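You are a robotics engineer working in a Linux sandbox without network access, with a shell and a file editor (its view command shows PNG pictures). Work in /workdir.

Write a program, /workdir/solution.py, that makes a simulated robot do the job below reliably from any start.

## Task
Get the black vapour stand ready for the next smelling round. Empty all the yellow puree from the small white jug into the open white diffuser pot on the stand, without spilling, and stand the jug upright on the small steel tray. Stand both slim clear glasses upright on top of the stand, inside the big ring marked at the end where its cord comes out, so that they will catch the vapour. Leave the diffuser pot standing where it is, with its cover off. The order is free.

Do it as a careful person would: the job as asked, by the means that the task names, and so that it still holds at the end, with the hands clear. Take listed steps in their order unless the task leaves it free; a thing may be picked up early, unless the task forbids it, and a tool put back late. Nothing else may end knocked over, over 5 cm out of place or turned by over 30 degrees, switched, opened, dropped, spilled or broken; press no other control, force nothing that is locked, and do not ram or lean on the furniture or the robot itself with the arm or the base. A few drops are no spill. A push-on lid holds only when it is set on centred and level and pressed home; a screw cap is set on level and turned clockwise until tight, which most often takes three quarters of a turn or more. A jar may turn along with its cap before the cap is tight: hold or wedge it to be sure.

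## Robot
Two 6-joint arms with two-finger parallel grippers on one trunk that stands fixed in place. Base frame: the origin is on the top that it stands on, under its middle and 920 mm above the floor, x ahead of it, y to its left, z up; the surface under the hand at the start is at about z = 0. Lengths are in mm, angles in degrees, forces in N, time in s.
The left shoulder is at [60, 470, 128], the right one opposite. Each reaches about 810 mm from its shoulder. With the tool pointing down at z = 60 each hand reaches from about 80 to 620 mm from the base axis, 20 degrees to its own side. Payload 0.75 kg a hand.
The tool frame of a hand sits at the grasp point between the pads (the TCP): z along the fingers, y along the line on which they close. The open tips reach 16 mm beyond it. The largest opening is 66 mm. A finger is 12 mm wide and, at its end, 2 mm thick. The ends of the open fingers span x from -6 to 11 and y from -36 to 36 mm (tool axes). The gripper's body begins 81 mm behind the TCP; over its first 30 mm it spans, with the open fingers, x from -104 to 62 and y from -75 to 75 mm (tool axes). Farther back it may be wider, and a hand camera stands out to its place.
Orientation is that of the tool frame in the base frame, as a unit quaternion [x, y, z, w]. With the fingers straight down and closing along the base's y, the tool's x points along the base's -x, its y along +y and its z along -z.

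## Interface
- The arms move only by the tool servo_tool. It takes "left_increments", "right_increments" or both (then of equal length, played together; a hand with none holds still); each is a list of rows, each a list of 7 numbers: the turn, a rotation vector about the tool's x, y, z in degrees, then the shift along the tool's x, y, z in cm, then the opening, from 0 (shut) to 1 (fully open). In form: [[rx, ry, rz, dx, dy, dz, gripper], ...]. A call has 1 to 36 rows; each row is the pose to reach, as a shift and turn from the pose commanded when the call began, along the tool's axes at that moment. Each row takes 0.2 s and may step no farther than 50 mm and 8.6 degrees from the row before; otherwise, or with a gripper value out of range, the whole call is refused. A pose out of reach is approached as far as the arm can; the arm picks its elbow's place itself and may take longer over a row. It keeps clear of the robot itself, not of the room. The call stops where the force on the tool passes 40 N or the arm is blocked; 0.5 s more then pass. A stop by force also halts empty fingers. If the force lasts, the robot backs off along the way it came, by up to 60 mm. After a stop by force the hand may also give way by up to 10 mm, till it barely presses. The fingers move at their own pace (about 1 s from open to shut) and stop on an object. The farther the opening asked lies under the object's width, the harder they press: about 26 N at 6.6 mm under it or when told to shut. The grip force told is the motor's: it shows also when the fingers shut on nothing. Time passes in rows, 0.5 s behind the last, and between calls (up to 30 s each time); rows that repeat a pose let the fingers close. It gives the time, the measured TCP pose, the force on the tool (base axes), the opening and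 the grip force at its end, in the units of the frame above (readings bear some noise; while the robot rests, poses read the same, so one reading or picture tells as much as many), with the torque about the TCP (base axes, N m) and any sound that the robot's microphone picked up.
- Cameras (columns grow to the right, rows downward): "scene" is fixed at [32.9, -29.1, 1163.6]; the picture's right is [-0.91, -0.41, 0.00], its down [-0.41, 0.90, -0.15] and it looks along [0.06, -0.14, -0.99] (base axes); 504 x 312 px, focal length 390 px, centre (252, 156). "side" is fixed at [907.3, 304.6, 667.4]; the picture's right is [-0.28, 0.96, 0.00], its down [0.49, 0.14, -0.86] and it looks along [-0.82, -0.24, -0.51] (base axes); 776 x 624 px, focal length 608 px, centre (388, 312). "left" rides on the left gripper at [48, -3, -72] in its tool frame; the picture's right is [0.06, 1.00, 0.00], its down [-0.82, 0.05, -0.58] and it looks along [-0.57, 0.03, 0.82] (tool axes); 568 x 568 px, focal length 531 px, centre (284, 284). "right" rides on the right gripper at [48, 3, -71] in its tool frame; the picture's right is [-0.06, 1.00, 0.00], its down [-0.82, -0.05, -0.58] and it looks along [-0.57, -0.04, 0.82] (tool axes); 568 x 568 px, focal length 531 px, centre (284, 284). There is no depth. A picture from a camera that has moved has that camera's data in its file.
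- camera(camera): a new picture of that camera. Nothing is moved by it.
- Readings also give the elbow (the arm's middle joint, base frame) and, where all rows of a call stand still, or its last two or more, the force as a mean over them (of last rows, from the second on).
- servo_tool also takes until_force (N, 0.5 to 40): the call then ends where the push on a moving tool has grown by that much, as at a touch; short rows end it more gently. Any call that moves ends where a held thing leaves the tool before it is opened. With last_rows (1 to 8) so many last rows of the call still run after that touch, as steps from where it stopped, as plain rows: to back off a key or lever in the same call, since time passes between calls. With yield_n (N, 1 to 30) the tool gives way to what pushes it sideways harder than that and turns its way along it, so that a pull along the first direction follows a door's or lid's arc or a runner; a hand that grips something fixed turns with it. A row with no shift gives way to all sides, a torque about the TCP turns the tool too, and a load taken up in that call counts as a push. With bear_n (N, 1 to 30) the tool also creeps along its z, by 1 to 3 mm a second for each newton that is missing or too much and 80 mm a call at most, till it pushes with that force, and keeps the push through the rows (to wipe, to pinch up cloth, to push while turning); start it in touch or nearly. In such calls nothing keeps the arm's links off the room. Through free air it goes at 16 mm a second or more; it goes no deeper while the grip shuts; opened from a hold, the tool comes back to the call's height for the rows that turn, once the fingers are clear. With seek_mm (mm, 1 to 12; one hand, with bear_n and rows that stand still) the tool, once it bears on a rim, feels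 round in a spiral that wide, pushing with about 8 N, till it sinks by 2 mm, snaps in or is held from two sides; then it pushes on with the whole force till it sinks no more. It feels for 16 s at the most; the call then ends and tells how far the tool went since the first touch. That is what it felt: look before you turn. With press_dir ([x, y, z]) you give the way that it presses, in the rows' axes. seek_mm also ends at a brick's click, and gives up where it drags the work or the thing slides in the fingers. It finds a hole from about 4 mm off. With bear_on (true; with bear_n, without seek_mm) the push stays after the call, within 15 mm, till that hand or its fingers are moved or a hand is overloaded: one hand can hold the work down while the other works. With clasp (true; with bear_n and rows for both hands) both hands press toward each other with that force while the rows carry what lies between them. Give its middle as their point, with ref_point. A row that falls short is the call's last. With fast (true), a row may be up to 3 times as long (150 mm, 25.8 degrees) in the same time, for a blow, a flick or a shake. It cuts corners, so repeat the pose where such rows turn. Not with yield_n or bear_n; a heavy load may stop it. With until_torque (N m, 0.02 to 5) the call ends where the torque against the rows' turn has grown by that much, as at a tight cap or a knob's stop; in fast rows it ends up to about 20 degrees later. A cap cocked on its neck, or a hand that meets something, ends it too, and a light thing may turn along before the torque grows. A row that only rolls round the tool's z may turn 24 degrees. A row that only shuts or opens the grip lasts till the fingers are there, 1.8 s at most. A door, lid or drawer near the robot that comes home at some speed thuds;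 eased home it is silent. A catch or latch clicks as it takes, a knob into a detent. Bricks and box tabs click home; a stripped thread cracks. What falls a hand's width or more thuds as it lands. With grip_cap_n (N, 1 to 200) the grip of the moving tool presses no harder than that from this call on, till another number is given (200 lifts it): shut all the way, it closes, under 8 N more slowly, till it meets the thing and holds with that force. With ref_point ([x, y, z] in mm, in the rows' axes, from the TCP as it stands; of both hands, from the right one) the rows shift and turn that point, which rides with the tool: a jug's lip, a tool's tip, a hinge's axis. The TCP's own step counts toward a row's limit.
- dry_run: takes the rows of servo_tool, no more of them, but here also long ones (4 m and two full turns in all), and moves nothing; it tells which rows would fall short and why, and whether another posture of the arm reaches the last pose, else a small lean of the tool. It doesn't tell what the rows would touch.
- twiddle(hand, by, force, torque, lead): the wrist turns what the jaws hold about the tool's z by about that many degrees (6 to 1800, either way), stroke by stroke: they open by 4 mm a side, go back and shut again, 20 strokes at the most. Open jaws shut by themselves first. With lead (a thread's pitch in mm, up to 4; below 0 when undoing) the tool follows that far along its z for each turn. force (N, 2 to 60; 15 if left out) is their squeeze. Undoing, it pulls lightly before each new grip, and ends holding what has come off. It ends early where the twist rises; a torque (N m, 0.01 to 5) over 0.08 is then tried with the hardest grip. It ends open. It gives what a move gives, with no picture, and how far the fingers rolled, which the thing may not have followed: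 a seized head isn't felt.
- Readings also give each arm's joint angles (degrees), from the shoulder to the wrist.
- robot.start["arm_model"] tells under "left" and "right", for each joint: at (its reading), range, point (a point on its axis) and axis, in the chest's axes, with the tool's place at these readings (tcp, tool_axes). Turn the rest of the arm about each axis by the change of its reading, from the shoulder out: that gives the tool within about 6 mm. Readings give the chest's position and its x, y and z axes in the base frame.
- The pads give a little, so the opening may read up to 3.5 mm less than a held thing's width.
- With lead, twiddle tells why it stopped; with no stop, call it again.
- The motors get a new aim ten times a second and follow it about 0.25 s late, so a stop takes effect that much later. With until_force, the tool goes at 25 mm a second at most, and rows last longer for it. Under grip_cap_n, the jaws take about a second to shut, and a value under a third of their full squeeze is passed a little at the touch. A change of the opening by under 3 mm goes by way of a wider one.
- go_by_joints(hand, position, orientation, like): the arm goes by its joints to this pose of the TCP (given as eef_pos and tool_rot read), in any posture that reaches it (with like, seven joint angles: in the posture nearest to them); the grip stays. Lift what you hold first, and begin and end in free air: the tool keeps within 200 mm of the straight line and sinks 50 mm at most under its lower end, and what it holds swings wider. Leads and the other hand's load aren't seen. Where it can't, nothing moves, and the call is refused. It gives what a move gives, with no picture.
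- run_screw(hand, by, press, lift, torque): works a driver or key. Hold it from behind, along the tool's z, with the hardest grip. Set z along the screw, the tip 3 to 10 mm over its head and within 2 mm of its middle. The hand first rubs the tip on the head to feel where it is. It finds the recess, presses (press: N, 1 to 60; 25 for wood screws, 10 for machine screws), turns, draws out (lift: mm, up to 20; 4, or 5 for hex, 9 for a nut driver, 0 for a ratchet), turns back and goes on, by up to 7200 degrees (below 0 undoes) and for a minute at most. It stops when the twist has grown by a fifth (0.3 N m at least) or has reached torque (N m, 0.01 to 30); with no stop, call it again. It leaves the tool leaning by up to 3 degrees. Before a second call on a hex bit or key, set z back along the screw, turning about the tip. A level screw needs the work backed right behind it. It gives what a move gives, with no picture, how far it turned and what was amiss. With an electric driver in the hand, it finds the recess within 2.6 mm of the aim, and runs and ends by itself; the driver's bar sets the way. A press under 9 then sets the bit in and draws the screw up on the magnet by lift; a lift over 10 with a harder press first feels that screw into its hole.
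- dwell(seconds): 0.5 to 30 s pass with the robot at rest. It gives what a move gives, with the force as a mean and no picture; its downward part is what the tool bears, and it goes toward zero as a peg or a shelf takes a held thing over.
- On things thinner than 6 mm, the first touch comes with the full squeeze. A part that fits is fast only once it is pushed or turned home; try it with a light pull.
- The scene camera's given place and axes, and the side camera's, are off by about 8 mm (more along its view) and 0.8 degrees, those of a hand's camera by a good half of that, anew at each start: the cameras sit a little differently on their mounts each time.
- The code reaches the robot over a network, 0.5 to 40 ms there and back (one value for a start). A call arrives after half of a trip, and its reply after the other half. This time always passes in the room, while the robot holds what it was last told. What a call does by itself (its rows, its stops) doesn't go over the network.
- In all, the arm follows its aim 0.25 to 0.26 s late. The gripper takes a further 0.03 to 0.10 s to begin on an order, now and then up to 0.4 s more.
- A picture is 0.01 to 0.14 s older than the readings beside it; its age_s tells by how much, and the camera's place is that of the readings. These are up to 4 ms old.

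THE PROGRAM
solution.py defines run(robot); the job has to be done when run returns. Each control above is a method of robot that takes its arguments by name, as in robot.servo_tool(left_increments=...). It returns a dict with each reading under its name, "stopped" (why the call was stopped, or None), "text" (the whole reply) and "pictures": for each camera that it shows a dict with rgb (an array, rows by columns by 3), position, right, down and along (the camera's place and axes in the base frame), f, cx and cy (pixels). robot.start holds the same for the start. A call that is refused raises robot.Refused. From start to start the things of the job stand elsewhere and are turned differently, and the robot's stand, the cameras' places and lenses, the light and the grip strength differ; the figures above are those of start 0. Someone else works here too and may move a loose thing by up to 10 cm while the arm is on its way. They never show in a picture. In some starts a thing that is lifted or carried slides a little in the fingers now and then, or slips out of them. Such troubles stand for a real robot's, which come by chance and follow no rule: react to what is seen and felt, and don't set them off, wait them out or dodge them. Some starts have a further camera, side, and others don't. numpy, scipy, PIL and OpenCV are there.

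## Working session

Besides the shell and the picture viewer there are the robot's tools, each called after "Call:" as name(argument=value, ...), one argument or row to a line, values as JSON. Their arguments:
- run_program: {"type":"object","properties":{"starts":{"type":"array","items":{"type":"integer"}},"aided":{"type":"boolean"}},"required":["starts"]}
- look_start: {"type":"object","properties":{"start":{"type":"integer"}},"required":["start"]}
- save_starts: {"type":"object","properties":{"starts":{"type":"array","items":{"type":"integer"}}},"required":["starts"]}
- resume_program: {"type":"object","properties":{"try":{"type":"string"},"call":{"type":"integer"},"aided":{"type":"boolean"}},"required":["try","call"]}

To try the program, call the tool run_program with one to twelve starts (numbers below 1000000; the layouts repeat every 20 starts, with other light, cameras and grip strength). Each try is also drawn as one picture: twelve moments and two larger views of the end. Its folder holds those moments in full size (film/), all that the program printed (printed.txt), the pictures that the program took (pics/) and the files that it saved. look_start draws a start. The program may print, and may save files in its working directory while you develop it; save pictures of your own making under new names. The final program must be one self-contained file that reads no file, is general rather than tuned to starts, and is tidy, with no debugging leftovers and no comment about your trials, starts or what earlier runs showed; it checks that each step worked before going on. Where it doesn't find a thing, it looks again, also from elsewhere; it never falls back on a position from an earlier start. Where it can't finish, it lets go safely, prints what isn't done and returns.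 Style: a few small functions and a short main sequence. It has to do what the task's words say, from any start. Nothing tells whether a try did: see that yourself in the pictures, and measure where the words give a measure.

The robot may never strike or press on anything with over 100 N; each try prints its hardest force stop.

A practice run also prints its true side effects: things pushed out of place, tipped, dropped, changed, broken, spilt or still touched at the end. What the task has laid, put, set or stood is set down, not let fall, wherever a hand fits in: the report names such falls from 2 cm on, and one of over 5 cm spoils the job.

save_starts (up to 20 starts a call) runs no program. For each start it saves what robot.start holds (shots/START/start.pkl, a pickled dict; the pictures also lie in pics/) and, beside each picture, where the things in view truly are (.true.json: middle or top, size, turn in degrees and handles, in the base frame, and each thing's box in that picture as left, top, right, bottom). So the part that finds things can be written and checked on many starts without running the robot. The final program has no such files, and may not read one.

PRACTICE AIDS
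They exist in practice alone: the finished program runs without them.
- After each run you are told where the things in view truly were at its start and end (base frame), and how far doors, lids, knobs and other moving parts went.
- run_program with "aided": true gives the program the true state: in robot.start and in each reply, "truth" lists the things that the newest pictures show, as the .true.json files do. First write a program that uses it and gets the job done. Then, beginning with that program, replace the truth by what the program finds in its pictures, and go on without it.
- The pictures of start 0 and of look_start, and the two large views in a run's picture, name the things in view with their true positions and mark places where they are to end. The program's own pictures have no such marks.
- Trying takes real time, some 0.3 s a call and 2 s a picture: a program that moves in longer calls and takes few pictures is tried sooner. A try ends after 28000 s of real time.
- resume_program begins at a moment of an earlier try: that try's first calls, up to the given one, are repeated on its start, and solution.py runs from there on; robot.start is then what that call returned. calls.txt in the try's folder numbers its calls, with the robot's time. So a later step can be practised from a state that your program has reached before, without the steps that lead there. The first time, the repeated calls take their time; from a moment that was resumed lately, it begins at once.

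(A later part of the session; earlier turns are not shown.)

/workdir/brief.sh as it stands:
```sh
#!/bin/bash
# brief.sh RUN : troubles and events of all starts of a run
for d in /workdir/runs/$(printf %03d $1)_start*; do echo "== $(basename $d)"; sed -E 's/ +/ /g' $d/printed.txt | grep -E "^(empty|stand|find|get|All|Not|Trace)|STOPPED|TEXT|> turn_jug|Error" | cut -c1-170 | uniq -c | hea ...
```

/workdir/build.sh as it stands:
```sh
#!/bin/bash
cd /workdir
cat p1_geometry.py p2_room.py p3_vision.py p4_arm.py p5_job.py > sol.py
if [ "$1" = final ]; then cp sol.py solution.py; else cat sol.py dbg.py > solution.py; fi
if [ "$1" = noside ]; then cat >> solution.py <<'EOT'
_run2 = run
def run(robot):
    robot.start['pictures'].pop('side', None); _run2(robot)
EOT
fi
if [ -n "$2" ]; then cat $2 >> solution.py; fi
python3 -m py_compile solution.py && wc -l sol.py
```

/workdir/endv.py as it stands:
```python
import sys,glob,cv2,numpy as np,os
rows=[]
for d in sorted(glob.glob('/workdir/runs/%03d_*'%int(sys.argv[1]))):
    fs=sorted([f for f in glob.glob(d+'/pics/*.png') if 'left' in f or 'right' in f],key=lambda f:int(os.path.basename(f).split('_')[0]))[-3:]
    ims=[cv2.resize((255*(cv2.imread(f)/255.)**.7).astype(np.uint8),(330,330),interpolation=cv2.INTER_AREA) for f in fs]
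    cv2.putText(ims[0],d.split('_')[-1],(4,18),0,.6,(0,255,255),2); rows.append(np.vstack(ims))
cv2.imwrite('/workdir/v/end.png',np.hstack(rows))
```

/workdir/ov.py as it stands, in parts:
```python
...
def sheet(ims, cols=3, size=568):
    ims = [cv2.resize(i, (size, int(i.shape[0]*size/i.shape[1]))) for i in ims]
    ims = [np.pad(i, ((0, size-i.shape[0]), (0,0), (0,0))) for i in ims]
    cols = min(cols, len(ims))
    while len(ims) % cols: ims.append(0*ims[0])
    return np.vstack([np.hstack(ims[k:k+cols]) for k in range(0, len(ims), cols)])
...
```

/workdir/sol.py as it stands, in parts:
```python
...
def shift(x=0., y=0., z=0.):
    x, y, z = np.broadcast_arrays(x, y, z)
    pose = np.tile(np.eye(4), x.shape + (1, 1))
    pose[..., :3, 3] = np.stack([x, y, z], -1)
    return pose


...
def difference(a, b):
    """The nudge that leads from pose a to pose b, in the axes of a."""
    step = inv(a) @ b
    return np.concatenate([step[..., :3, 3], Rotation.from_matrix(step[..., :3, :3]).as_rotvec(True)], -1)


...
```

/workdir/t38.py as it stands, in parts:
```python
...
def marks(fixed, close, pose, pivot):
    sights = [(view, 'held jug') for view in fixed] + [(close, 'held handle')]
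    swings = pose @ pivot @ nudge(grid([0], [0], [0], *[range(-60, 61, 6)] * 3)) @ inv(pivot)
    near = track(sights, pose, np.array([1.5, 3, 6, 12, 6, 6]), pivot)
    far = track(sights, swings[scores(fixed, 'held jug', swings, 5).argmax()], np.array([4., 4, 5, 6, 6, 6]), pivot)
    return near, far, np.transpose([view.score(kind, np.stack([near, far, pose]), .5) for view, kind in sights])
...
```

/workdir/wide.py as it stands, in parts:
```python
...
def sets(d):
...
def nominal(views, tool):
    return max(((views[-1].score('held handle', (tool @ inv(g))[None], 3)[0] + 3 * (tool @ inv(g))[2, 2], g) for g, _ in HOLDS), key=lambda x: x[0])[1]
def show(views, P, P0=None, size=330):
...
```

Call:
run_program(
  starts=[216,217,218,219],
)

```text
start 216: the program ran to its end; ended at 547 s after 449 calls; force stops 0; side effects: none; picture: runs/042_start216/film.png
truly, at the start (base frame, mm): milk jug middle [111.0, -120.0, 50.0], turned 14.0 degrees; mist diffuser middle [327.0, 182.0, 114.0], turned -27.0 degrees; catch tray top [260.0, -110.0, 4.0], turned -90.0 degrees; aroma glass middle [80.0, 84.0, 49.0], turned 53.0 degrees; second vapour ring top [296.0, 123.0, 75.0], turned -90.0 degrees; aroma glass middle [129.0, 240.0, 49.0], turned 16.0 degrees; black photo camera middle [275.0, -468.0, 56.0], turned -165.0 degrees; diffuser cover middle [480.0, 430.0, 52.0], turned -90.0 degrees; black vapour stand middle [296.0, 230.0, 43.0], turned -90.0 degrees; water test tube middle [591.0, 459.0, 54.0], turned -92.0 degrees; water test tube middle [590.0, 432.0, 54.0], turned -92.0 degrees; pear juice test tube middle [592.0, 487.0, 54.0], turned -92.0 degrees; water test tube middle [606.0, -451.0, 54.0], turned -91.0 degrees; water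 test tube middle [607.0, -424.0, 54.0], turned -91.0 degrees; black vapour stand cord middle [456.0, -386.0, -48.0]; lime syrup test tube middle [614.0, 458.0, 54.0], turned -92.0 degrees
truly, at the end (base frame, mm): milk jug middle [273.0, -104.0, 54.0], turned 29.0 degrees; mist diffuser middle [327.0, 182.0, 114.0], turned -27.0 degrees; catch tray top [260.0, -110.0, 4.0], turned -90.0 degrees; aroma glass middle [296.0, 78.0, 124.0], turned 64.0 degrees; second vapour ring top [296.0, 123.0, 75.0], turned -90.0 degrees; aroma glass middle [251.0, 134.0, 124.0], turned 47.0 degrees; black photo camera middle [275.0, -468.0, 56.0], turned -165.0 degrees; diffuser cover middle [480.0, 430.0, 52.0], turned -90.0 degrees; black vapour stand middle [296.0, 230.0, 43.0], turned -90.0 degrees; water test tube middle [606.0, -451.0, 54.0], turned -91.0 degrees; water test tube middle [607.0, -424.0, 54.0], turned -91.0 degrees; black vapour stand cord middle [456.0, -386.0, -48.0]; pear juice test tube middle [607.0, -396.0, 54.0], turned -91.0 degrees; lime syrup test tube middle [629.0, -452.0, 54.0], turned -91.0 degrees; test tube rack middle [602.0, 458.0, 39.0], turned -92.0 degrees; lime syrup test tube middle [629.0, -424.0, 54.0], turned -91.0 degrees
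truly, parts that move: first mist switch turns from 0 (shut) to 50 (open) degrees: -0 at the start, -0 to -0 on the way, -0 at the end; second mist switch turns from 0 (shut) to 50 (open) degrees: -0 at the start, -0 to -0 on the way, -0 at the end
empty the jug and stand it on the tray: the jug does not lie in the fingers as it should
empty the jug and stand it on the tray: the jug does not lie in the fingers as it should
empty the jug and stand it on the tray: the jug does not lie in the fingers as it should
All done.

start 217: the program ran to its end; ended at 328 s after 247 calls; force stops 0; side effects: none; picture: runs/042_start217/film.png
truly, at the start (base frame, mm): milk jug middle [111.0, -137.0, 50.0], turned -159.0 degrees; mist diffuser middle [328.0, 116.0, 114.0], turned -159.0 degrees; catch tray top [268.0, -73.0, 4.0], turned 1.0 degrees; aroma glass middle [80.0, 62.0, 49.0], turned 130.0 degrees; second vapour ring top [296.0, 123.0, 75.0], turned -90.0 degrees; aroma glass middle [118.0, 255.0, 49.0], turned 80.0 degrees; black photo camera middle [275.0, -468.0, 56.0], turned -165.0 degrees; diffuser cover middle [480.0, 430.0, 52.0], turned -90.0 degrees; black vapour stand middle [296.0, 230.0, 43.0], turned -90.0 degrees; water test tube middle [591.0, 459.0, 54.0], turned -92.0 degrees; pear juice test tube middle [592.0, 487.0, 54.0], turned -92.0 degrees; water test tube middle [590.0, 432.0, 54.0], turned -92.0 degrees; water test tube middle [606.0, -451.0, 54.0], turned -91.0 degrees; pencil middle [280.0, 725.0, 4.0], turned -2.0 degrees; water test tube middle [607.0, -424.0, 54.0], turned -91.0 degrees; black vapour stand cord middle [456.0, -386.0, -48.0]
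truly, at the end (base frame, mm): milk jug middle [250.0, -71.0, 54.0], turned -166.0 degrees; mist diffuser middle [328.0, 116.0, 114.0], turned -159.0 degrees; catch tray top [268.0, -73.0, 4.0], turned 1.0 degrees; aroma glass middle [251.0, 147.0, 124.0], turned -180.0 degrees; second vapour ring top [296.0, 123.0, 75.0], turned -90.0 degrees; aroma glass middle [253.0, 80.0, 124.0], turned 33.0 degrees; black photo camera middle [275.0, -468.0, 56.0], turned -165.0 degrees; diffuser cover middle [480.0, 430.0, 52.0], turned -90.0 degrees; black vapour stand middle [296.0, 230.0, 43.0], turned -90.0 degrees; water test tube middle [591.0, 459.0, 54.0], turned -92.0 degrees; water test tube middle [590.0, 432.0, 54.0], turned -92.0 degrees; pear juice test tube middle [592.0, 487.0, 54.0], turned -92.0 degrees; water test tube middle [606.0, -451.0, 54.0], turned -91.0 degrees; water test tube middle [607.0, -424.0, 54.0], turned -91.0 degrees; black vapour stand cord middle [456.0, -386.0, -48.0]; pear juice test tube middle [607.0, -396.0, 54.0], turned -91.0 degrees
truly, parts that move: first mist switch turns from 0 (shut) to 50 (open) degrees: -0 at the start, -0 to -0 on the way, -0 at the end; second mist switch turns from 0 (shut) to 50 (open) degrees: -0 at the start, -0 to -0 on the way, -0 at the end
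All done.

start 218: the program ran to its end; ended at 340 s after 260 calls; force stops 0; side effects: none; picture: runs/042_start218/film.png
truly, at the start (base frame, mm): milk jug middle [94.0, -136.0, 50.0], turned -144.0 degrees; mist diffuser middle [295.0, 40.0, 114.0], turned 125.0 degrees; catch tray top [260.0, -261.0, 4.0], turned -5.0 degrees; aroma glass middle [141.0, 12.0, 49.0], turned -61.0 degrees; aroma glass middle [37.0, 188.0, 49.0], turned 13.0 degrees; black photo camera middle [275.0, -518.0, 56.0], turned -165.0 degrees; diffuser cover middle [480.0, 380.0, 52.0], turned -90.0 degrees; pencil middle [280.0, 675.0, 4.0], turned -2.0 degrees; grinder catch tray middle [260.0, -261.0, 7.0], turned -5.0 degrees; pear juice test tube middle [592.0, 437.0, 54.0], turned -92.0 degrees; water test tube middle [591.0, 409.0, 54.0], turned -92.0 degrees; water test tube middle [590.0, 382.0, 54.0], turned -92.0 degrees; black vapour stand middle [296.0, 180.0, 43.0], turned -90.0 degrees; black vapour stand cord middle [456.0, -436.0, -48.0]; water test tube middle [607.0, -474.0, 54.0], turned -91.0 degrees; black tasting cup middle [585.0, 556.0, 50.0], turned -90.0 degrees
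truly, at the end (base frame, mm): milk jug middle [252.0, -246.0, 54.0], turned 111.0 degrees; mist diffuser middle [295.0, 40.0, 114.0], turned 125.0 degrees; catch tray top [260.0, -261.0, 4.0], turned -5.0 degrees; aroma glass middle [235.0, 87.0, 124.0], turned -71.0 degrees; second vapour ring top [296.0, 73.0, 75.0], turned -90.0 degrees; aroma glass middle [296.0, 122.0, 124.0], turned 22.0 degrees; black photo camera middle [275.0, -518.0, 56.0], turned -165.0 degrees; diffuser cover middle [480.0, 380.0, 52.0], turned -90.0 degrees; pencil middle [280.0, 675.0, 4.0], turned -2.0 degrees; grinder catch tray middle [260.0, -261.0, 7.0], turned -5.0 degrees; pear juice test tube middle [592.0, 437.0, 54.0], turned -92.0 degrees; water test tube middle [591.0, 409.0, 54.0], turned -92.0 degrees; water test tube middle [590.0, 382.0, 54.0], turned -92.0 degrees; black vapour stand cord middle [456.0, -436.0, -48.0]; black vapour stand middle [296.0, 180.0, 43.0], turned -90.0 degrees; black tasting cup middle [585.0, 556.0, 50.0], turned -90.0 degrees
truly, parts that move: second mist switch turns from 0 (shut) to 50 (open) degrees: -0 at the start, -0 to -0 on the way, -0 at the end; first mist switch turns from 0 (shut) to 50 (open) degrees: -0 at the start, -0 to -0 on the way, -0 at the end
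All done.

start 219: the program ran to its end; ended at 326 s after 244 calls; force stops 0; side effects: none; picture: runs/042_start219/film.png
truly, at the start (base frame, mm): milk jug middle [109.0, -228.0, 50.0], turned 89.0 degrees; mist diffuser middle [283.0, 101.0, 114.0], turned 143.0 degrees; catch tray top [253.0, -260.0, 4.0], turned -26.0 degrees; aroma glass middle [97.0, -33.0, 49.0], turned -160.0 degrees; second vapour ring top [296.0, 23.0, 75.0], turned -90.0 degrees; aroma glass middle [85.0, 55.0, 49.0], turned -50.0 degrees; diffuser cover middle [480.0, 330.0, 52.0], turned -90.0 degrees; pencil middle [280.0, 625.0, 4.0], turned -2.0 degrees; first mist switch middle [187.0, 230.0, 30.0], turned to -0.0 degrees (shut 0.0, open 50.0); black tasting cup middle [585.0, 506.0, 50.0], turned -90.0 degrees; grinder catch tray middle [253.0, -260.0, 7.0], turned -26.0 degrees; pear juice test tube middle [592.0, 387.0, 54.0], turned -92.0 degrees; water test tube middle [591.0, 359.0, 54.0], turned -92.0 degrees; water test tube middle [590.0, 332.0, 54.0], turned -92.0 degrees; cherry juice test tube middle [615.0, 386.0, 54.0], turned -92.0 degrees; lime syrup test tube middle [614.0, 358.0, 54.0], turned -92.0 degrees
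truly, at the end (base frame, mm): milk jug middle [244.0, -247.0, 54.0], turned 110.0 degrees; mist diffuser middle [283.0, 101.0, 114.0], turned 143.0 degrees; catch tray top [253.0, -260.0, 4.0], turned -26.0 degrees; aroma glass middle [274.0, -40.0, 124.0], turned -172.0 degrees; second vapour ring top [296.0, 23.0, 75.0], turned -90.0 degrees; aroma glass middle [248.0, 35.0, 124.0], turned -19.0 degrees; black photo camera middle [275.0, -568.0, 56.0], turned -165.0 degrees; diffuser cover middle [480.0, 330.0, 52.0], turned -90.0 degrees; pencil middle [280.0, 625.0, 4.0], turned -2.0 degrees; grinder catch tray middle [253.0, -260.0, 7.0], turned -26.0 degrees; black vapour stand cord middle [456.0, -486.0, -48.0]; first mist switch middle [187.0, 230.0, 30.0], turned to -0.0 degrees (shut 0.0, open 50.0); black tasting cup middle [585.0, 506.0, 50.0], turned -90.0 degrees; pear juice test tube middle [607.0, -496.0, 54.0], turned -91.0 degrees; water test tube middle [607.0, -524.0, 54.0], turned -91.0 degrees; pear juice test tube middle [592.0, 387.0, 54.0], turned -92.0 degrees
truly, parts that move: first mist switch turns from 0 (shut) to 50 (open) degrees: -0 at the start, -0 to -0 on the way, -0 at the end; second mist switch turns from 0 (shut) to 50 (open) degrees: -0 at the start, -0 to -0 on the way, -0 at the end
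All done.
```

```bash
cd /workdir && cat rebuild.py; time python3 rebuild.py runs/042_start216; python3 endv.py 42
```

```text
"""Rebuild calibration and the held-jug picture sets of final-build runs from their saved pictures."""
import sys, json, glob, os, pickle
from sol import *
from dev import start
def pic(f):
    p = json.load(open(f[:-4] + '.json')); p['rgb'] = cv2.imread(f)[..., ::-1].copy(); return p
def campose(p):
    T = np.vstack([np.transpose([p[k] for k in ('right', 'down', 'along', 'position')]), (0, 0, 0, 1)])
    T[:3, :3] = Rotation.from_matrix(T[:3, :3]).as_matrix(); return T
def rebuild(d):
    n = int(d.split('start')[-1]); s = start(n)
    mount = {h: inv(nudge(np.r_[s[h + '_eef_pos'], Rotation.from_quat(s[h + '_tool_rot']).as_rotvec(True)])) @ campose(s['pictures'][h]) for h in SHOULDER}
    fs = sorted(glob.glob(d + '/pics/*.png'), key=lambda f: int(os.path.basename(f).split('_')[0]))
    fs = [(int(os.path.basename(f).split('_')[0]), os.path.basename(f)[:-4].split('_')[1], f) for f in fs if not os.path.basename(f).startswith('000')]
    def motors(cam, p):
        qs = [inverse(cam, campose(p) @ inv(mount[cam]), b) for b in (1, -1)]
        ok = [q for q in qs if ((q > LOWEST - 3) & (q < HIGHEST + 3)).all()]
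        return ok or qs
    def view(cam, f, k=0):
        p = pic(f); return View(p, cam, motors(cam, p)[k] if cam in SHOULDER else None)
    first = next(k for k, x in enumerate(fs) if x[1] in SHOULDER)
    fixed = [c for c in ('scene', 'side') if c in s['pictures']]
    views = [view(c, f) for _, c, f in fs[first - len(fixed):first + 12]]
    class C: pass
    cell = C(); cell.things = {'robot': np.eye(4)}
    for _, pot in search(views[:1], 'pot', around(shift(z=PLATE), 700, STEP['pot']), 4, 0)[:2]:
        score, stand = search(views[:1], 'stand', around(pot @ shift(z=-PLATE), 215, STEP['stand']))[0]
        if score > SURE['stand']: break
    cell.things.update(pot=shift(*pot[:2, 3], PLATE), stand=shift(z=-stand[2, 3]) @ stand)
    cell.without = lambda *names: {k: v for k, v in cell.things.items() if k not in names}
    rough = dict(pot=cell.things['pot'], stand=cell.things['stand'], jug=search(views[:len(fixed)], 'jug', table_spots(cell, 'jug'))[0][1])
    marks = [('pot', 'jug')] * len(fixed) + [[m] for m in ('pot',) * 4 + ('jug',) * 2] * 2
    poses, errors = calibrate(views, marks, rough)
    sets = []
    for k in range(first + 12, len(fs) - len(fixed)):
        grp = fs[k:k + len(fixed) + 1]
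        if [g[1] for g in grp[:-1]] == fixed and grp[-1][1] in SHOULDER and grp[-1][0] - grp[0][0] == len(fixed):
            cam = grp[-1][1]; p = pic(grp[-1][2])
            sets.append(dict(files=[(g[1], g[2]) for g in grp], motors=motors(cam, p), hand=cam))
    pickle.dump(dict(errors=errors, poses=poses, sets=sets, mount=mount), open(d + '/rebuilt.pkl', 'wb'))
    print(d, len(sets), [len(x['motors']) for x in sets], poses['pot'][:2, 3].round(), flush=True)
if __name__ == '__main__':
    for d in sys.argv[1:]:
        try: rebuild(d)
        except Exception as e: print(d, 'FAILED', repr(e))
runs/042_start216 FAILED FileNotFoundError(2, 'No such file or directory')
real	0m0.933s
user	0m0.917s
sys	0m0.137s
```

View /workdir/runs/042_start216/film.png

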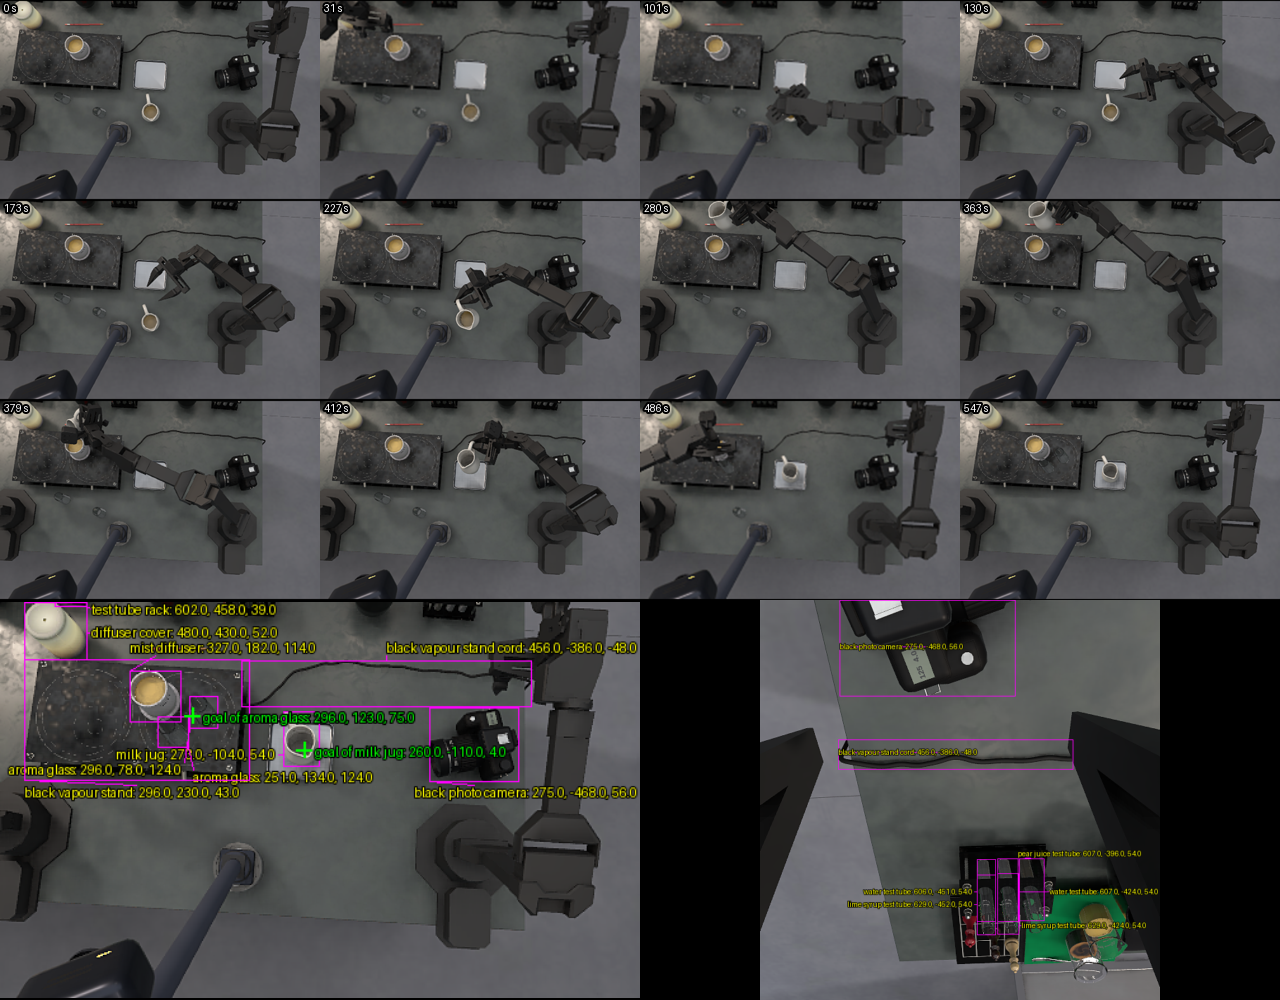

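Call:
save_starts(
  starts=[216,217,218,219,213],
)

```text
shots/216: start.pkl, pics/000_scene.true.json, pics/000_right.true.json, pics/000_left.true.json, pics/000_side.true.json
shots/217: start.pkl, pics/000_scene.true.json, pics/000_right.true.json, pics/000_left.true.json, pics/000_side.true.json
shots/218: start.pkl, pics/000_scene.true.json, pics/000_right.true.json, pics/000_left.true.json, pics/000_side.true.json
shots/219: start.pkl, pics/000_scene.true.json, pics/000_right.true.json, pics/000_left.true.json, pics/000_side.true.json
shots/213: start.pkl, pics/000_scene.true.json, pics/000_right.true.json, pics/000_left.true.json, pics/000_side.true.json
```

```bash
cd /workdir && for s in 216 217 218 219; do python3 rebuild.py runs/042_start$s; done; python3 rebuild.py runs/029_start213; cat > t40.py <<'EOF'
import sys
from t38 import *
from wide import sets, nominal
ims = []
for d in sys.argv[1].split(','):
    S = list(sets(d)); grip = nominal(*S[0])
    for k, (views, tool) in enumerate(S):
        pose, pivot = tool @ inv(grip), shift(*grip[:3, 3])
        near, far, m = marks(views[:-1], views[-1], pose, pivot)
        print(d[-3:], k, views[-1].file[-13:], 'tilt %.0f' % np.degrees(np.arccos(pose[2, 2])), 'near', m[0], 'far', m[1], 'prior', m[2], 'moves %.0f %.0f' % (norm(difference(pose, near)[3:]), norm(difference(pose, far)[3:])))
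        if len(sys.argv) > 2: ims += show(views, near)
if ims: cv2.imwrite('v/ov.png', sheet(ims, 6, 300))
EOF
python3 t40.py runs/042_start216 1
```

```text
runs/042_start216 16 [2, 2, 2, 2, 2, 2, 2, 1, 2, 2, 2, 2, 2, 2, 2, 2] [329. 180.]
runs/042_start217 5 [2, 2, 2, 2, 2] [327. 118.]
runs/042_start218 6 [2, 2, 2, 2, 2, 2] [302.  43.]
runs/042_start219 5 [2, 2, 2, 2, 2] [287.  98.]
runs/029_start213 FAILED Trouble('the pictures of the pot and the jug do not agree')
216 0 120_right.png tilt 8 near [0.04 0.14 0.31] far [0.3  0.12 0.12] prior [0.04 0.01 0.24] moves 26 84
216 1 124_right.png tilt 7 near [-0.04  0.15  0.09] far [ 0.2  -0.    0.06] prior [-0.08 -0.09  0.11] moves 22 70
216 2 168_right.png tilt 8 near [-0.05  0.2   0.21] far [0.25 0.06 0.06] prior [-0.08 -0.08  0.08] moves 10 63
216 3 177_right.png tilt 16 near [-0.    0.08  0.23] far [0.1  0.27 0.28] prior [-0.    0.02  0.09] moves 14 81
216 4 190_right.png tilt 34 near [0.02 0.28 0.09] far [0.13 0.23 0.07] prior [-0.    0.03  0.07] moves 21 73
216 5 197_right.png tilt 9 near [-0.05  0.09  0.25] far [0.2  0.11 0.05] prior [-0.03 -0.08  0.15] moves 13 68
216 6 238_right.png tilt 8 near [-0.03  0.07  0.26] far [0.12 0.07 0.1 ] prior [-0.12 -0.05  0.14] moves 5 85
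216 7 245_right.png tilt 14 near [0.01 0.11 0.13] far [0.21 0.2  0.19] prior [-0.    0.06  0.1 ] moves 16 111
216 8 259_right.png tilt 34 near [-0.01  0.23  0.09] far [0.09 0.25 0.08] prior [0.02 0.07 0.07] moves 12 75
216 9 266_right.png tilt 7 near [0.01 0.1  0.31] far [0.27 0.2  0.08] prior [-0.08 -0.11  0.2 ] moves 17 63
216 10 312_right.png tilt 7 near [0.06 0.08 0.21] far [ 0.27 -0.04  0.18] prior [-0.15  0.07  0.09] moves 5 70
216 11 318_right.png tilt 14 near [-0.    0.09  0.26] far [0.16 0.21 0.26] prior [-0.   -0.    0.08] moves 17 103
216 12 332_right.png tilt 42 near [0.06 0.13 0.1 ] far [0.08 0.29 0.07] prior [ 0.02 -0.02  0.07] moves 22 90
216 13 337_right.png tilt 58 near [0.08 0.32 0.08] far [0.14 0.22 0.07] prior [-0.    0.06  0.03] moves 14 66
216 14 360_right.png tilt 10 near [-0.03  0.15  0.3 ] far [0.01 0.21 0.19] prior [-0.02 -0.05  0.27] moves 17 67
216 15 365_right.png tilt 5 near [0.01 0.15 0.25] far [0.12 0.12 0.08] prior [-0.01 -0.07  0.1 ] moves 17 79
```

```bash
cd /workdir && ./build.sh debug
```

```text
1340 sol.py
```

Call:
run_program(
  starts=[216],
  aided=true,
)

```text
start 216: the program ran to its end; ended at 2140 s after 1881 calls; force stops 0; side effects: milk jug tipped; spilled 30 ml or g; something was spilt; picture: runs/044_start216/film.png
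truly, at the start (base frame, mm): milk jug middle [111.0, -120.0, 50.0], turned 14.0 degrees; mist diffuser middle [327.0, 182.0, 114.0], turned -27.0 degrees; catch tray top [260.0, -110.0, 4.0], turned -90.0 degrees; aroma glass middle [80.0, 84.0, 49.0], turned 53.0 degrees; second vapour ring top [296.0, 123.0, 75.0], turned -90.0 degrees; aroma glass middle [129.0, 240.0, 49.0], turned 16.0 degrees; black photo camera middle [275.0, -468.0, 56.0], turned -165.0 degrees; diffuser cover middle [480.0, 430.0, 52.0], turned -90.0 degrees; black vapour stand middle [296.0, 230.0, 43.0], turned -90.0 degrees; water test tube middle [591.0, 459.0, 54.0], turned -92.0 degrees; water test tube middle [590.0, 432.0, 54.0], turned -92.0 degrees; pear juice test tube middle [592.0, 487.0, 54.0], turned -92.0 degrees; water test tube middle [606.0, -451.0, 54.0], turned -91.0 degrees; water test tube middle [607.0, -424.0, 54.0], turned -91.0 degrees; black vapour stand cord middle [456.0, -386.0, -48.0]; lime syrup test tube middle [614.0, 458.0, 54.0], turned -92.0 degrees
truly, at the end (base frame, mm): milk jug middle [64.0, -210.0, 32.0], turned 59.0 degrees; mist diffuser middle [327.0, 182.0, 114.0], turned -27.0 degrees; catch tray top [260.0, -110.0, 4.0], turned -90.0 degrees; aroma glass middle [296.0, 77.0, 124.0], turned 68.0 degrees; second vapour ring top [296.0, 123.0, 75.0], turned -90.0 degrees; aroma glass middle [250.0, 132.0, 124.0], turned 47.0 degrees; black photo camera middle [275.0, -468.0, 56.0], turned -165.0 degrees; diffuser cover middle [480.0, 430.0, 52.0], turned -90.0 degrees; black vapour stand middle [296.0, 230.0, 43.0], turned -90.0 degrees; water test tube middle [606.0, -451.0, 54.0], turned -91.0 degrees; water test tube middle [607.0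, -424.0, 54.0], turned -91.0 degrees; black vapour stand cord middle [456.0, -386.0, -48.0]; pear juice test tube middle [607.0, -396.0, 54.0], turned -91.0 degrees; lime syrup test tube middle [629.0, -452.0, 54.0], turned -91.0 degrees; test tube rack middle [602.0, 458.0, 39.0], turned -92.0 degrees; lime syrup test tube middle [629.0, -424.0, 54.0], turned -91.0 degrees
truly, parts that move: first mist switch turns from 0 (shut) to 50 (open) degrees: -0 at the start, -0 to -0 on the way, -0 at the end; second mist switch turns from 0 (shut) to 50 (open) degrees: -0 at the start, -0 to -0 on the way, -0 at the end
============================================================================================================================================================================================================================================================================================================================================================================================================================================================================================================================================================================================================================================================================================================================================================================================================================================================================================================================================================================================================================================================================================================================================================================================================================================================================================================================================================================================================================================================================================================================================================================================================================================================================================================================================================================================================================================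=======================================================================================================================================================================================================================================================================================================================================================================================================================================================================================================================================================================================================================================================================================================================================================
```

```bash
cd /workdir; ./brief.sh 44; sed -E 's/ +/ /g' runs/044_start216/printed.txt | grep -E "calibrate|TRUTH milk|feel|> put|> pour|> set_down|> lift|is_full|> take_jug|! |TEXT|> grasp|> let_go" | cut -c1-330 | head -70
```

```text
== 044_start216
      1 empty the jug and stand it on the tray: the jug does not lie in the fingers as it should
      1  214 284 #154 > turn_jug 
      1 empty the jug and stand it on the tray: the jug does not lie in the fingers as it should
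      8 empty the jug and stand it on the tray: the jug was not seen
      1 Not done: empty the jug and stand it on the tray
 0 1 #1 TRUTH milk jug (111.0, -120.0, 50.0) 14.0 0
 70 102 #61 calibrate pot=(328.8 179.1 75.0 y0 t0.0) stand=(297.4 227.4 0.0 y-90 t0.0) jug=(93.7 -125.3 0.0 y-167 t0.0) left=[-1.1 -0.4 -0.1 3.4 0.1 -1. 5.5 -0.9 1. -0.3 0.1 -0.2] right=[-1.4 0.1 -0.3 2.6 1. -2.1 4.2 1.8 -0.3 0.1 -0. 0.4] scene=[ 0. 0. 0. 0. 0. 0. 1.8 -0.9 9.8 0.1 0.2 1.2] side=[ 0. 0. 0. 0. 0. 0. -4.2 0.7 -5.8 
 133 176 #84 is_full True
 133 176 #84 > take_jug 
 133 177 #84 > grasp right jug (93.0 -123.4 0.0 y-167 t0.0) (-71.0 -3.5 64.2 y90 t112.0) [ 35.3 -22.6 143.3 80.4 60.8 -113.9]
 150 194 #98 > lift right
 154 199 #101 TRUTH milk jug (117.0, -117.0, 191.0) 13.0 7
 154 200 #102 TRUTH milk jug (118.0, -117.0, 192.0) 13.0 7
 154 204 #103 feel grip [-70.1 -2.5 64.1] thing (107.7 -125.3 138.6 y-166 t7.7)
 154 204 #103 > pour right
 160 210 #106 TRUTH milk jug (421.0, 125.0, 238.0) -31.0 3
 160 214 #108 feel grip [-69.9 -4. 61.8] thing (405.8 128.5 185.9 y149 t2.9)
 160 216 #109 TRUTH milk jug (421.0, 126.0, 239.0) -31.0 3
 172 228 #121 TRUTH milk jug (409.0, 137.0, 226.0) -30.0 43
 172 228 #122 TRUTH milk jug (409.0, 136.0, 226.0) -30.0 43
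 172 229 #123 TRUTH milk jug (409.0, 136.0, 226.0) -30.0 44
 172 232 #123 feel grip [-68.2 -3. 56.9] thing (435.5 122.1 179.9 y147 t47.7)
 177 236 #126 TRUTH milk jug (397.0, 136.0, 218.0) -27.0 53
 177 241 #128 feel grip [-68.2 -3. 56.9] thing (431.1 118.6 176.9 y151 t57.7)
 183 246 #129 ! pour the jug does not lie in the fingers as it should
 183 246 #129 > put right arr469 arr469
 187 252 #132 TRUTH milk jug (72.0, -115.0, 198.0) 32.0 8
 187 253 #133 TRUTH milk jug (72.0, -116.0, 198.0) 32.0 8
 187 254 #134 TRUTH milk jug (71.0, -116.0, 198.0) 32.0 8
 187 256 #134 feel grip [-69.9 -2.9 63.3] thing (59.7 -132.0 149.6 y-147 t7.5)
 187 256 #134 > set_down right (55.6 -122.8 0.0 y-150 t0.0) 16.00
 200 269 #143 > let_go right
 209 276 #149 TRUTH milk jug (66.0, -115.0, 50.0) 29.0 0
 214 283 #154 is_full True
 214 283 #154 > take_jug 
 214 285 #154 > grasp right jug (50.4 -124.8 0.0 y-151 t0.0) (-55.0 0.0 88.0 y0 t165.0) [ 94.2 -3.8 101.1 -14. 76.7 67.9]
 241 312 #173 > let_go right
 250 321 #180 TRUTH milk jug (66.0, -148.0, 50.0) 118.0 0
 250 322 #180 > grasp left jug (75.0 -165.2 0.0 y-62 t0.0) (-71.0 -3.6 62.4 y90 t118.0) [ 66.7 30.9 70.8 -116.8 -80.6 81.7]
 272 343 #198 > lift left
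 276 350 #201 TRUTH milk jug (51.0, -151.0, 158.0) 100.0 39
 276 352 #203 TRUTH milk jug (51.0, -151.0, 159.0) 101.0 39
 276 353 #203 feel grip [-68.3 -2.5 59.5] thing (62.9 -143.6 107.7 y-83 t33.9)
 276 353 #203 > pour left
 276 353 #203 ! pour the jug does not lie in the fingers as it should
 276 353 #203 > lift left
 280 357 #205 > put left arr517 arr517
 282 361 #207 TRUTH milk jug (38.0, -198.0, 197.0) 105.0 30
 282 362 #208 TRUTH milk jug (38.0, -199.0, 198.0) 105.0 30
 282 365 #209 feel grip [-67.5 -1.1 57.6] thing (51.3 -193.6 146.0 y-76 t28.9)
 287 372 #213 TRUTH milk jug (148.0, -261.0, 166.0) 153.0 30
 287 373 #214 TRUTH milk jug (149.0, -261.0, 166.0) 153.0 30
 287 374 #215 TRUTH milk jug (149.0, -261.0, 166.0) 154.0 30
 287 375 #215 feel grip [-66.7 -1.6 56.5] thing (154.3 -248.1 116.9 y-27 t27.9)
 287 375 #215 > set_down left (156.8 -249.1 12.7 y-28 t23.4) 39.44
 301 389 #224 > let_go left
 310 406 #232 TRUTH milk jug (64.0, -210.0, 32.0) 59.0 96
 421 575 #351 ! seek the jug was not seen
 421 575 #351 ! find the jug was not seen
 661 1022 #559 ! seek the jug was not seen
 661 1022 #559 ! find the jug was not seen
 874 1408 #753 ! seek the jug was not seen
 874 1408 #753 ! find the jug was not seen
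 882 1421 #760 > grasp left first glass (129.3 238.1 0.0 y-40 t0.0) (3.0 0.0 72.0 y180 t180.0) [ 73. -21.5 117.1 -0. 84.4 33. ]
 892 1437 #768 > lift left
 896 1444 #770 > put left arr1026 arr1026
 898 1450 #772 feel grip [ 2.3 0.3 74.9] thing (248.0 130.3 158.2 y-11 t0.8)
 898 1450 #772 > set_down left (250.3 128.7 75.0 y-10 t0.0) 16.00
 907 1473 #780 > let_go left
 918 1494 #790 > grasp left second glass (80.3 80.7 0.0 y-80 t0.0) (3.0 0.0 72.0 y180 t180.0) [87. 6.5 87.3 -0. 86.3 7. ]
 931 1517 #801 > lift left
 935 1526 #803 > put left arr576 arr576
 936 1531 #805 feel grip [ 0.6 -0.6 73.8] thing (295.4 72.7 156.2 y-70 t1.7)
 936 1531 #805 > set_down left (297.6 72.4 75.0 y-70 t0.0) 16.00
 946 1551 #814 > let_go left
```

View /workdir/runs/044_start216/film.png

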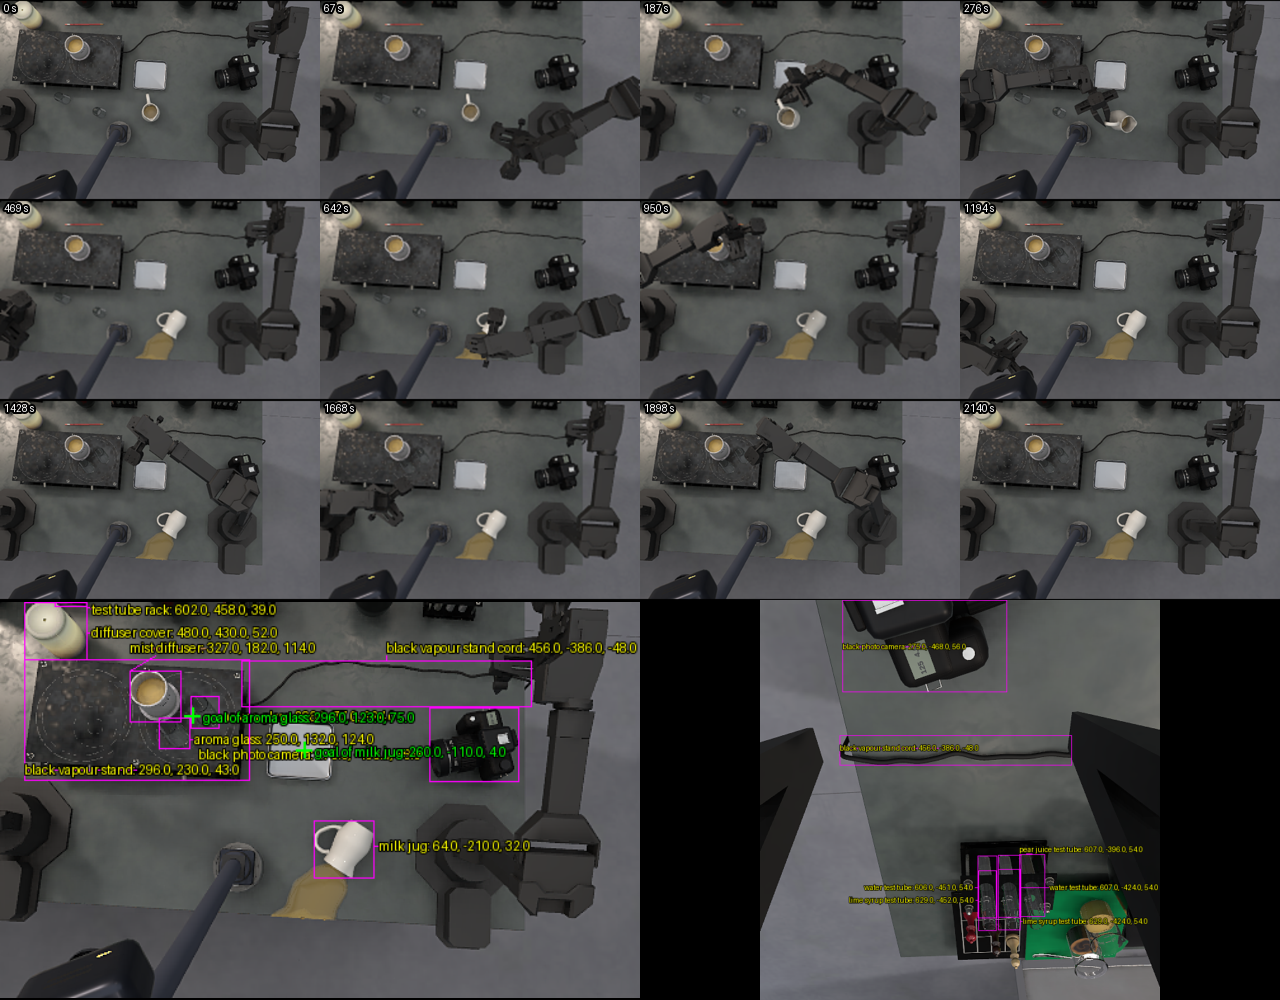

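```bash
cd /workdir && sed -E 's/ +/ /g' runs/044_start216/printed.txt | awk '/> grasp left jug/{p=1} /#232/{exit} p' | cut -c1-200
```

```text
 250 322 #180 > grasp left jug (75.0 -165.2 0.0 y-62 t0.0) (-71.0 -3.6 62.4 y90 t118.0) [ 66.7 30.9 70.8 -116.8 -80.6 81.7]
 255 326 #183 go_along travel right 2 [ 0. -19. 91. 0. 109. 0.] at [ 304.6 -469.9 313.5]
 262 331 #187 go_along travel left 2 [ 66.7 30.9 70.8 -116.8 -80.6 81.7] at [103.3 -69.8 193.2]
 262 331 #187 > glance jug
 262 333 #189 search [scene@51 side@52] jug arr1481 -> [[0.34 (76.3 -166.1 0.0 y-62 t0.0)] [0.19 (66.7 -224.7 0.0 y-127 t0.0)] [0.12 (106.1 -116.0 0.0 y89 t0.0)]]
 264 335 #190 jaws w 33.1 f 0.0
 266 336 #191 slide to [101.2 -71.1 99.9] err [ 0.1 2.7 -1.1] F [3.2, -3.3, 5.2] w 33.1
 266 336 #191 settle err [-1.6 2.3 0.7 0. -0.3 0.4] bias [0. 0. 0. 0. 0. 0.]
 266 336 #191 > sight left jug (75.0 -165.2 0.0 y-62 t0.0) (-71.0 -3.6 62.4 y90 t118.0)
 266 337 #192 refine [left@53] handle (75.0 -165.2 0.0 y-62 t0.0) [12 0 9] (0.0 0.0 0.0 y0 t0.0) -> [0.48 (75.5 -166.0 0.1 y-62 t0.0)]
 267 338 #193 slide to [ 66.5 -90.5 78.9] err [-0.6 6.1 -7.3] F [-4.0, 16.2, 2.6] w 33.1
 268 339 #194 slide to [ 66.5 -90.5 78.9] err [ 0.9 0.7 -3.5] F [-5.3, 16.9, 2.5] w 33.1
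 269 339 #195 slide to [ 66.5 -90.5 78.9] err [ 0.5 -0.5 -1.9] F [-5.8, 15.6, 1.7] w 33.1
 269 339 #195 settle err [-1.8 -0.7 -0.7 0. 0.1 0.2] bias [-0.2 -4.7 7.6 -1.2 0.1 0. ]
 269 339 #195 > sight left jug (75.5 -166.0 0.1 y-62 t0.0) (-71.0 -3.6 62.4 y90 t118.0)
 269 340 #196 refine [left@54] handle (75.5 -166.0 0.1 y-62 t0.0) [12 0 9] (0.0 0.0 0.0 y0 t0.0) -> [0.34 (75.8 -166.6 -0.0 y-62 t0.0)]
 271 342 #197 slide to [ 39.5 -105.5 62.3] err [ 0.4 1. -1.2] F [-2.9, 17.8, 4.5] w 33.1
 271 342 #197 settle err [-1.4 0.7 0.2 -0.3 0.2 0.1] bias [-0.2 -4.7 7.6 -1.2 0.1 0. ]
 272 343 #198 jaws w 11.4 f 32.8
 272 343 #198 > lift left
 274 345 #199 slide to [ 39. -108. 94.4] err [ 0.7 -0.9 -20.2] F [-1.3, -0.4, -7.2] w 9.6
 276 349 #200 slide to [ 39. -108. 224.1] err [ 2.1 -8. -32.9] F [0.0, -0.2, -10.8] w 8.4
 276 350 #201 TRUTH milk jug (51.0, -151.0, 158.0) 100.0 39
 276 350 #201 INHAND [-6.4 -2.9 -2.3 24.7 36.8 21.6] told [-16.9 2. -13.7] w 8.4
 276 352 #203 TRUTH milk jug (51.0, -151.0, 159.0) 101.0 39
 276 352 #203 INHAND [-6.6 -2. -1.9 23.8 36.7 21.2] told [-17.1 2.8 -13.3] w 8.4
 276 353 #203 feel grip [-68.3 -2.5 59.5] thing (62.9 -143.6 107.7 y-83 t33.9)
 276 353 #203 > pour left
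 276 353 #203 ! pour the jug does not lie in the fingers as it should
empty the jug and stand it on the tray: the jug does not lie in the fingers as it should
 276 353 #203 > lift left
 279 356 #204 slide to [ 41.1 -115.9 221.2] err [ 1.8 -4.1 -5.8] F [-7.6, 24.8, -6.4] w 8.3
 280 357 #205 slide to [ 41.1 -115.9 248.5] err [ 1.4 -4.7 -11.8] F [-5.3, 20.2, -9.4] w 8.3
 280 357 #205 > put left arr517 arr517
 282 360 #206 go_along travel left 2 [ 76.4 46. 42.5 -108.3 -76.8 87.6] at [ 24.3 -159.6 223.4]
 282 361 #207 TRUTH milk jug (38.0, -198.0, 197.0) 105.0 30
 282 361 #207 INHAND [-6.5 -2.2 -2.2 27.1 38. 13.4] told [-18.1 3.3 -14.2] w 7.9
 282 362 #208 TRUTH milk jug (38.0, -199.0, 198.0) 105.0 30
 282 362 #208 INHAND [-6.5 -2.2 -2.2 26.1 39. 13.5] told [-18.1 3.3 -14.2] w 7.9
 282 365 #209 feel grip [-67.5 -1.1 57.6] thing (51.3 -193.6 146.0 y-76 t28.9)
 287 371 #212 go_along travel left 3 [ 80.1 38.4 57.9 -114.3 -24.2 99.7] at [ 106.8 -246.1 190.2]
 287 372 #213 TRUTH milk jug (148.0, -261.0, 166.0) 153.0 30
 287 372 #213 INHAND [-6.2 -0.1 -3.1 27.3 40.2 12.2] told [-12.9 12.4 -9.6] w 7.9
 287 373 #214 TRUTH milk jug (149.0, -261.0, 166.0) 153.0 30
 287 373 #214 INHAND [-6.2 -0.1 -3.1 27.5 41.1 11.9] told [-12.9 12.4 -9.6] w 7.9
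 287 374 #215 TRUTH milk jug (149.0, -261.0, 166.0) 154.0 30
 287 374 #215 INHAND [-6.2 -0.1 -3.1 27.5 41.1 11.9] told [-12.9 12.4 -9.6] w 7.9
 287 375 #215 feel grip [-66.7 -1.6 56.5] thing (154.3 -248.1 116.9 y-27 t27.9)
 287 375 #215 > set_down left (156.8 -249.1 12.7 y-28 t23.4) 39.44
 291 379 #216 slide to [ 109.2 -241.6 133.6] err [ -0.5 1.3 -12.8] F [-0.4, -2.3, 2.0] w 7.9
 292 380 #217 slide to [ 109.2 -241.6 121.6] err [ 0.2 0.6 -13.5] F [-1.5, 4.0, 3.0] w 7.9
 294 382 #218 slide to [ 109.2 -241.6 112.1] err [ 1.1 0.1 -12.4] F [-0.7, -2.8, 2.6] w 7.9
 295 382 #219 slide to [ 109.2 -241.6 108.1] err [ 1.2 0. -12.2] F [-0.4, -2.1, 1.4] w 7.9
 296 383 #220 slide to [ 109.2 -241.6 104.1] err [ 1.7 -0.1 -12.3] F [-0.2, -2.0, 2.4] w 7.9
 296 384 #221 slide to [ 109.2 -241.6 100.1] err [ 0.8 0.6 -12. ] F [1.0, -3.6, 3.6] w 7.9
 297 385 #222 slide to [ 109.2 -241.6 96.1] err [ -0.1 0.4 -10.4] F [-0.3, 7.1, 5.6] w 7.9
 298 386 #223 slide to [ 109.2 -241.6 92.1] err [-1.7 0.2 -7.8] F [-1.7, 9.7, 7.2] w 7.8
 301 389 #224 slide to [ 97.3 -214.7 56.5] err [-2.3 -3.7 2.4] F [1.1, -21.3, 4.0] w 9.7
 301 389 #224 > let_go left
 302 390 #225 jaws w 33.8 f 0.0
 305 394 #226 slide to [ 112.6 -142.9 78.9] err [ -1.4 2.8 -30.4] F [1.4, -16.4, -8.2] w 33.8
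 306 398 #227 slide to [ 112.6 -142.9 200. ] err [ -1.1 0.8 -33.1] F [0.3, 0.6, -8.0] w 33.8
 307 400 #228 slide to [ 112.6 -142.9 200. ] err [ 0.7 -0.1 -22.9] F [0.8, 0.0, -6.9] w 33.8
 308 401 #229 slide to [ 112.6 -142.9 200. ] err [ 0.1 -0.8 -12.5] F [-1.9, 0.0, -8.4] w 33.8
 309 402 #230 slide to [ 112.6 -142.9 200. ] err [-0.7 -0.4 -3.5] F [0.0, 1.8, -9.5] w 33.8
 309 402 #230 settle err [-3. 1.2 -1.4 -0.1 0.1 -0.1] bias [ 0.2 0.1 29.8 -3.5 -0.5 -0.1]
 310 404 #231 jaws w 65.9 f 0.1
 310 404 #231 > glance tray
```

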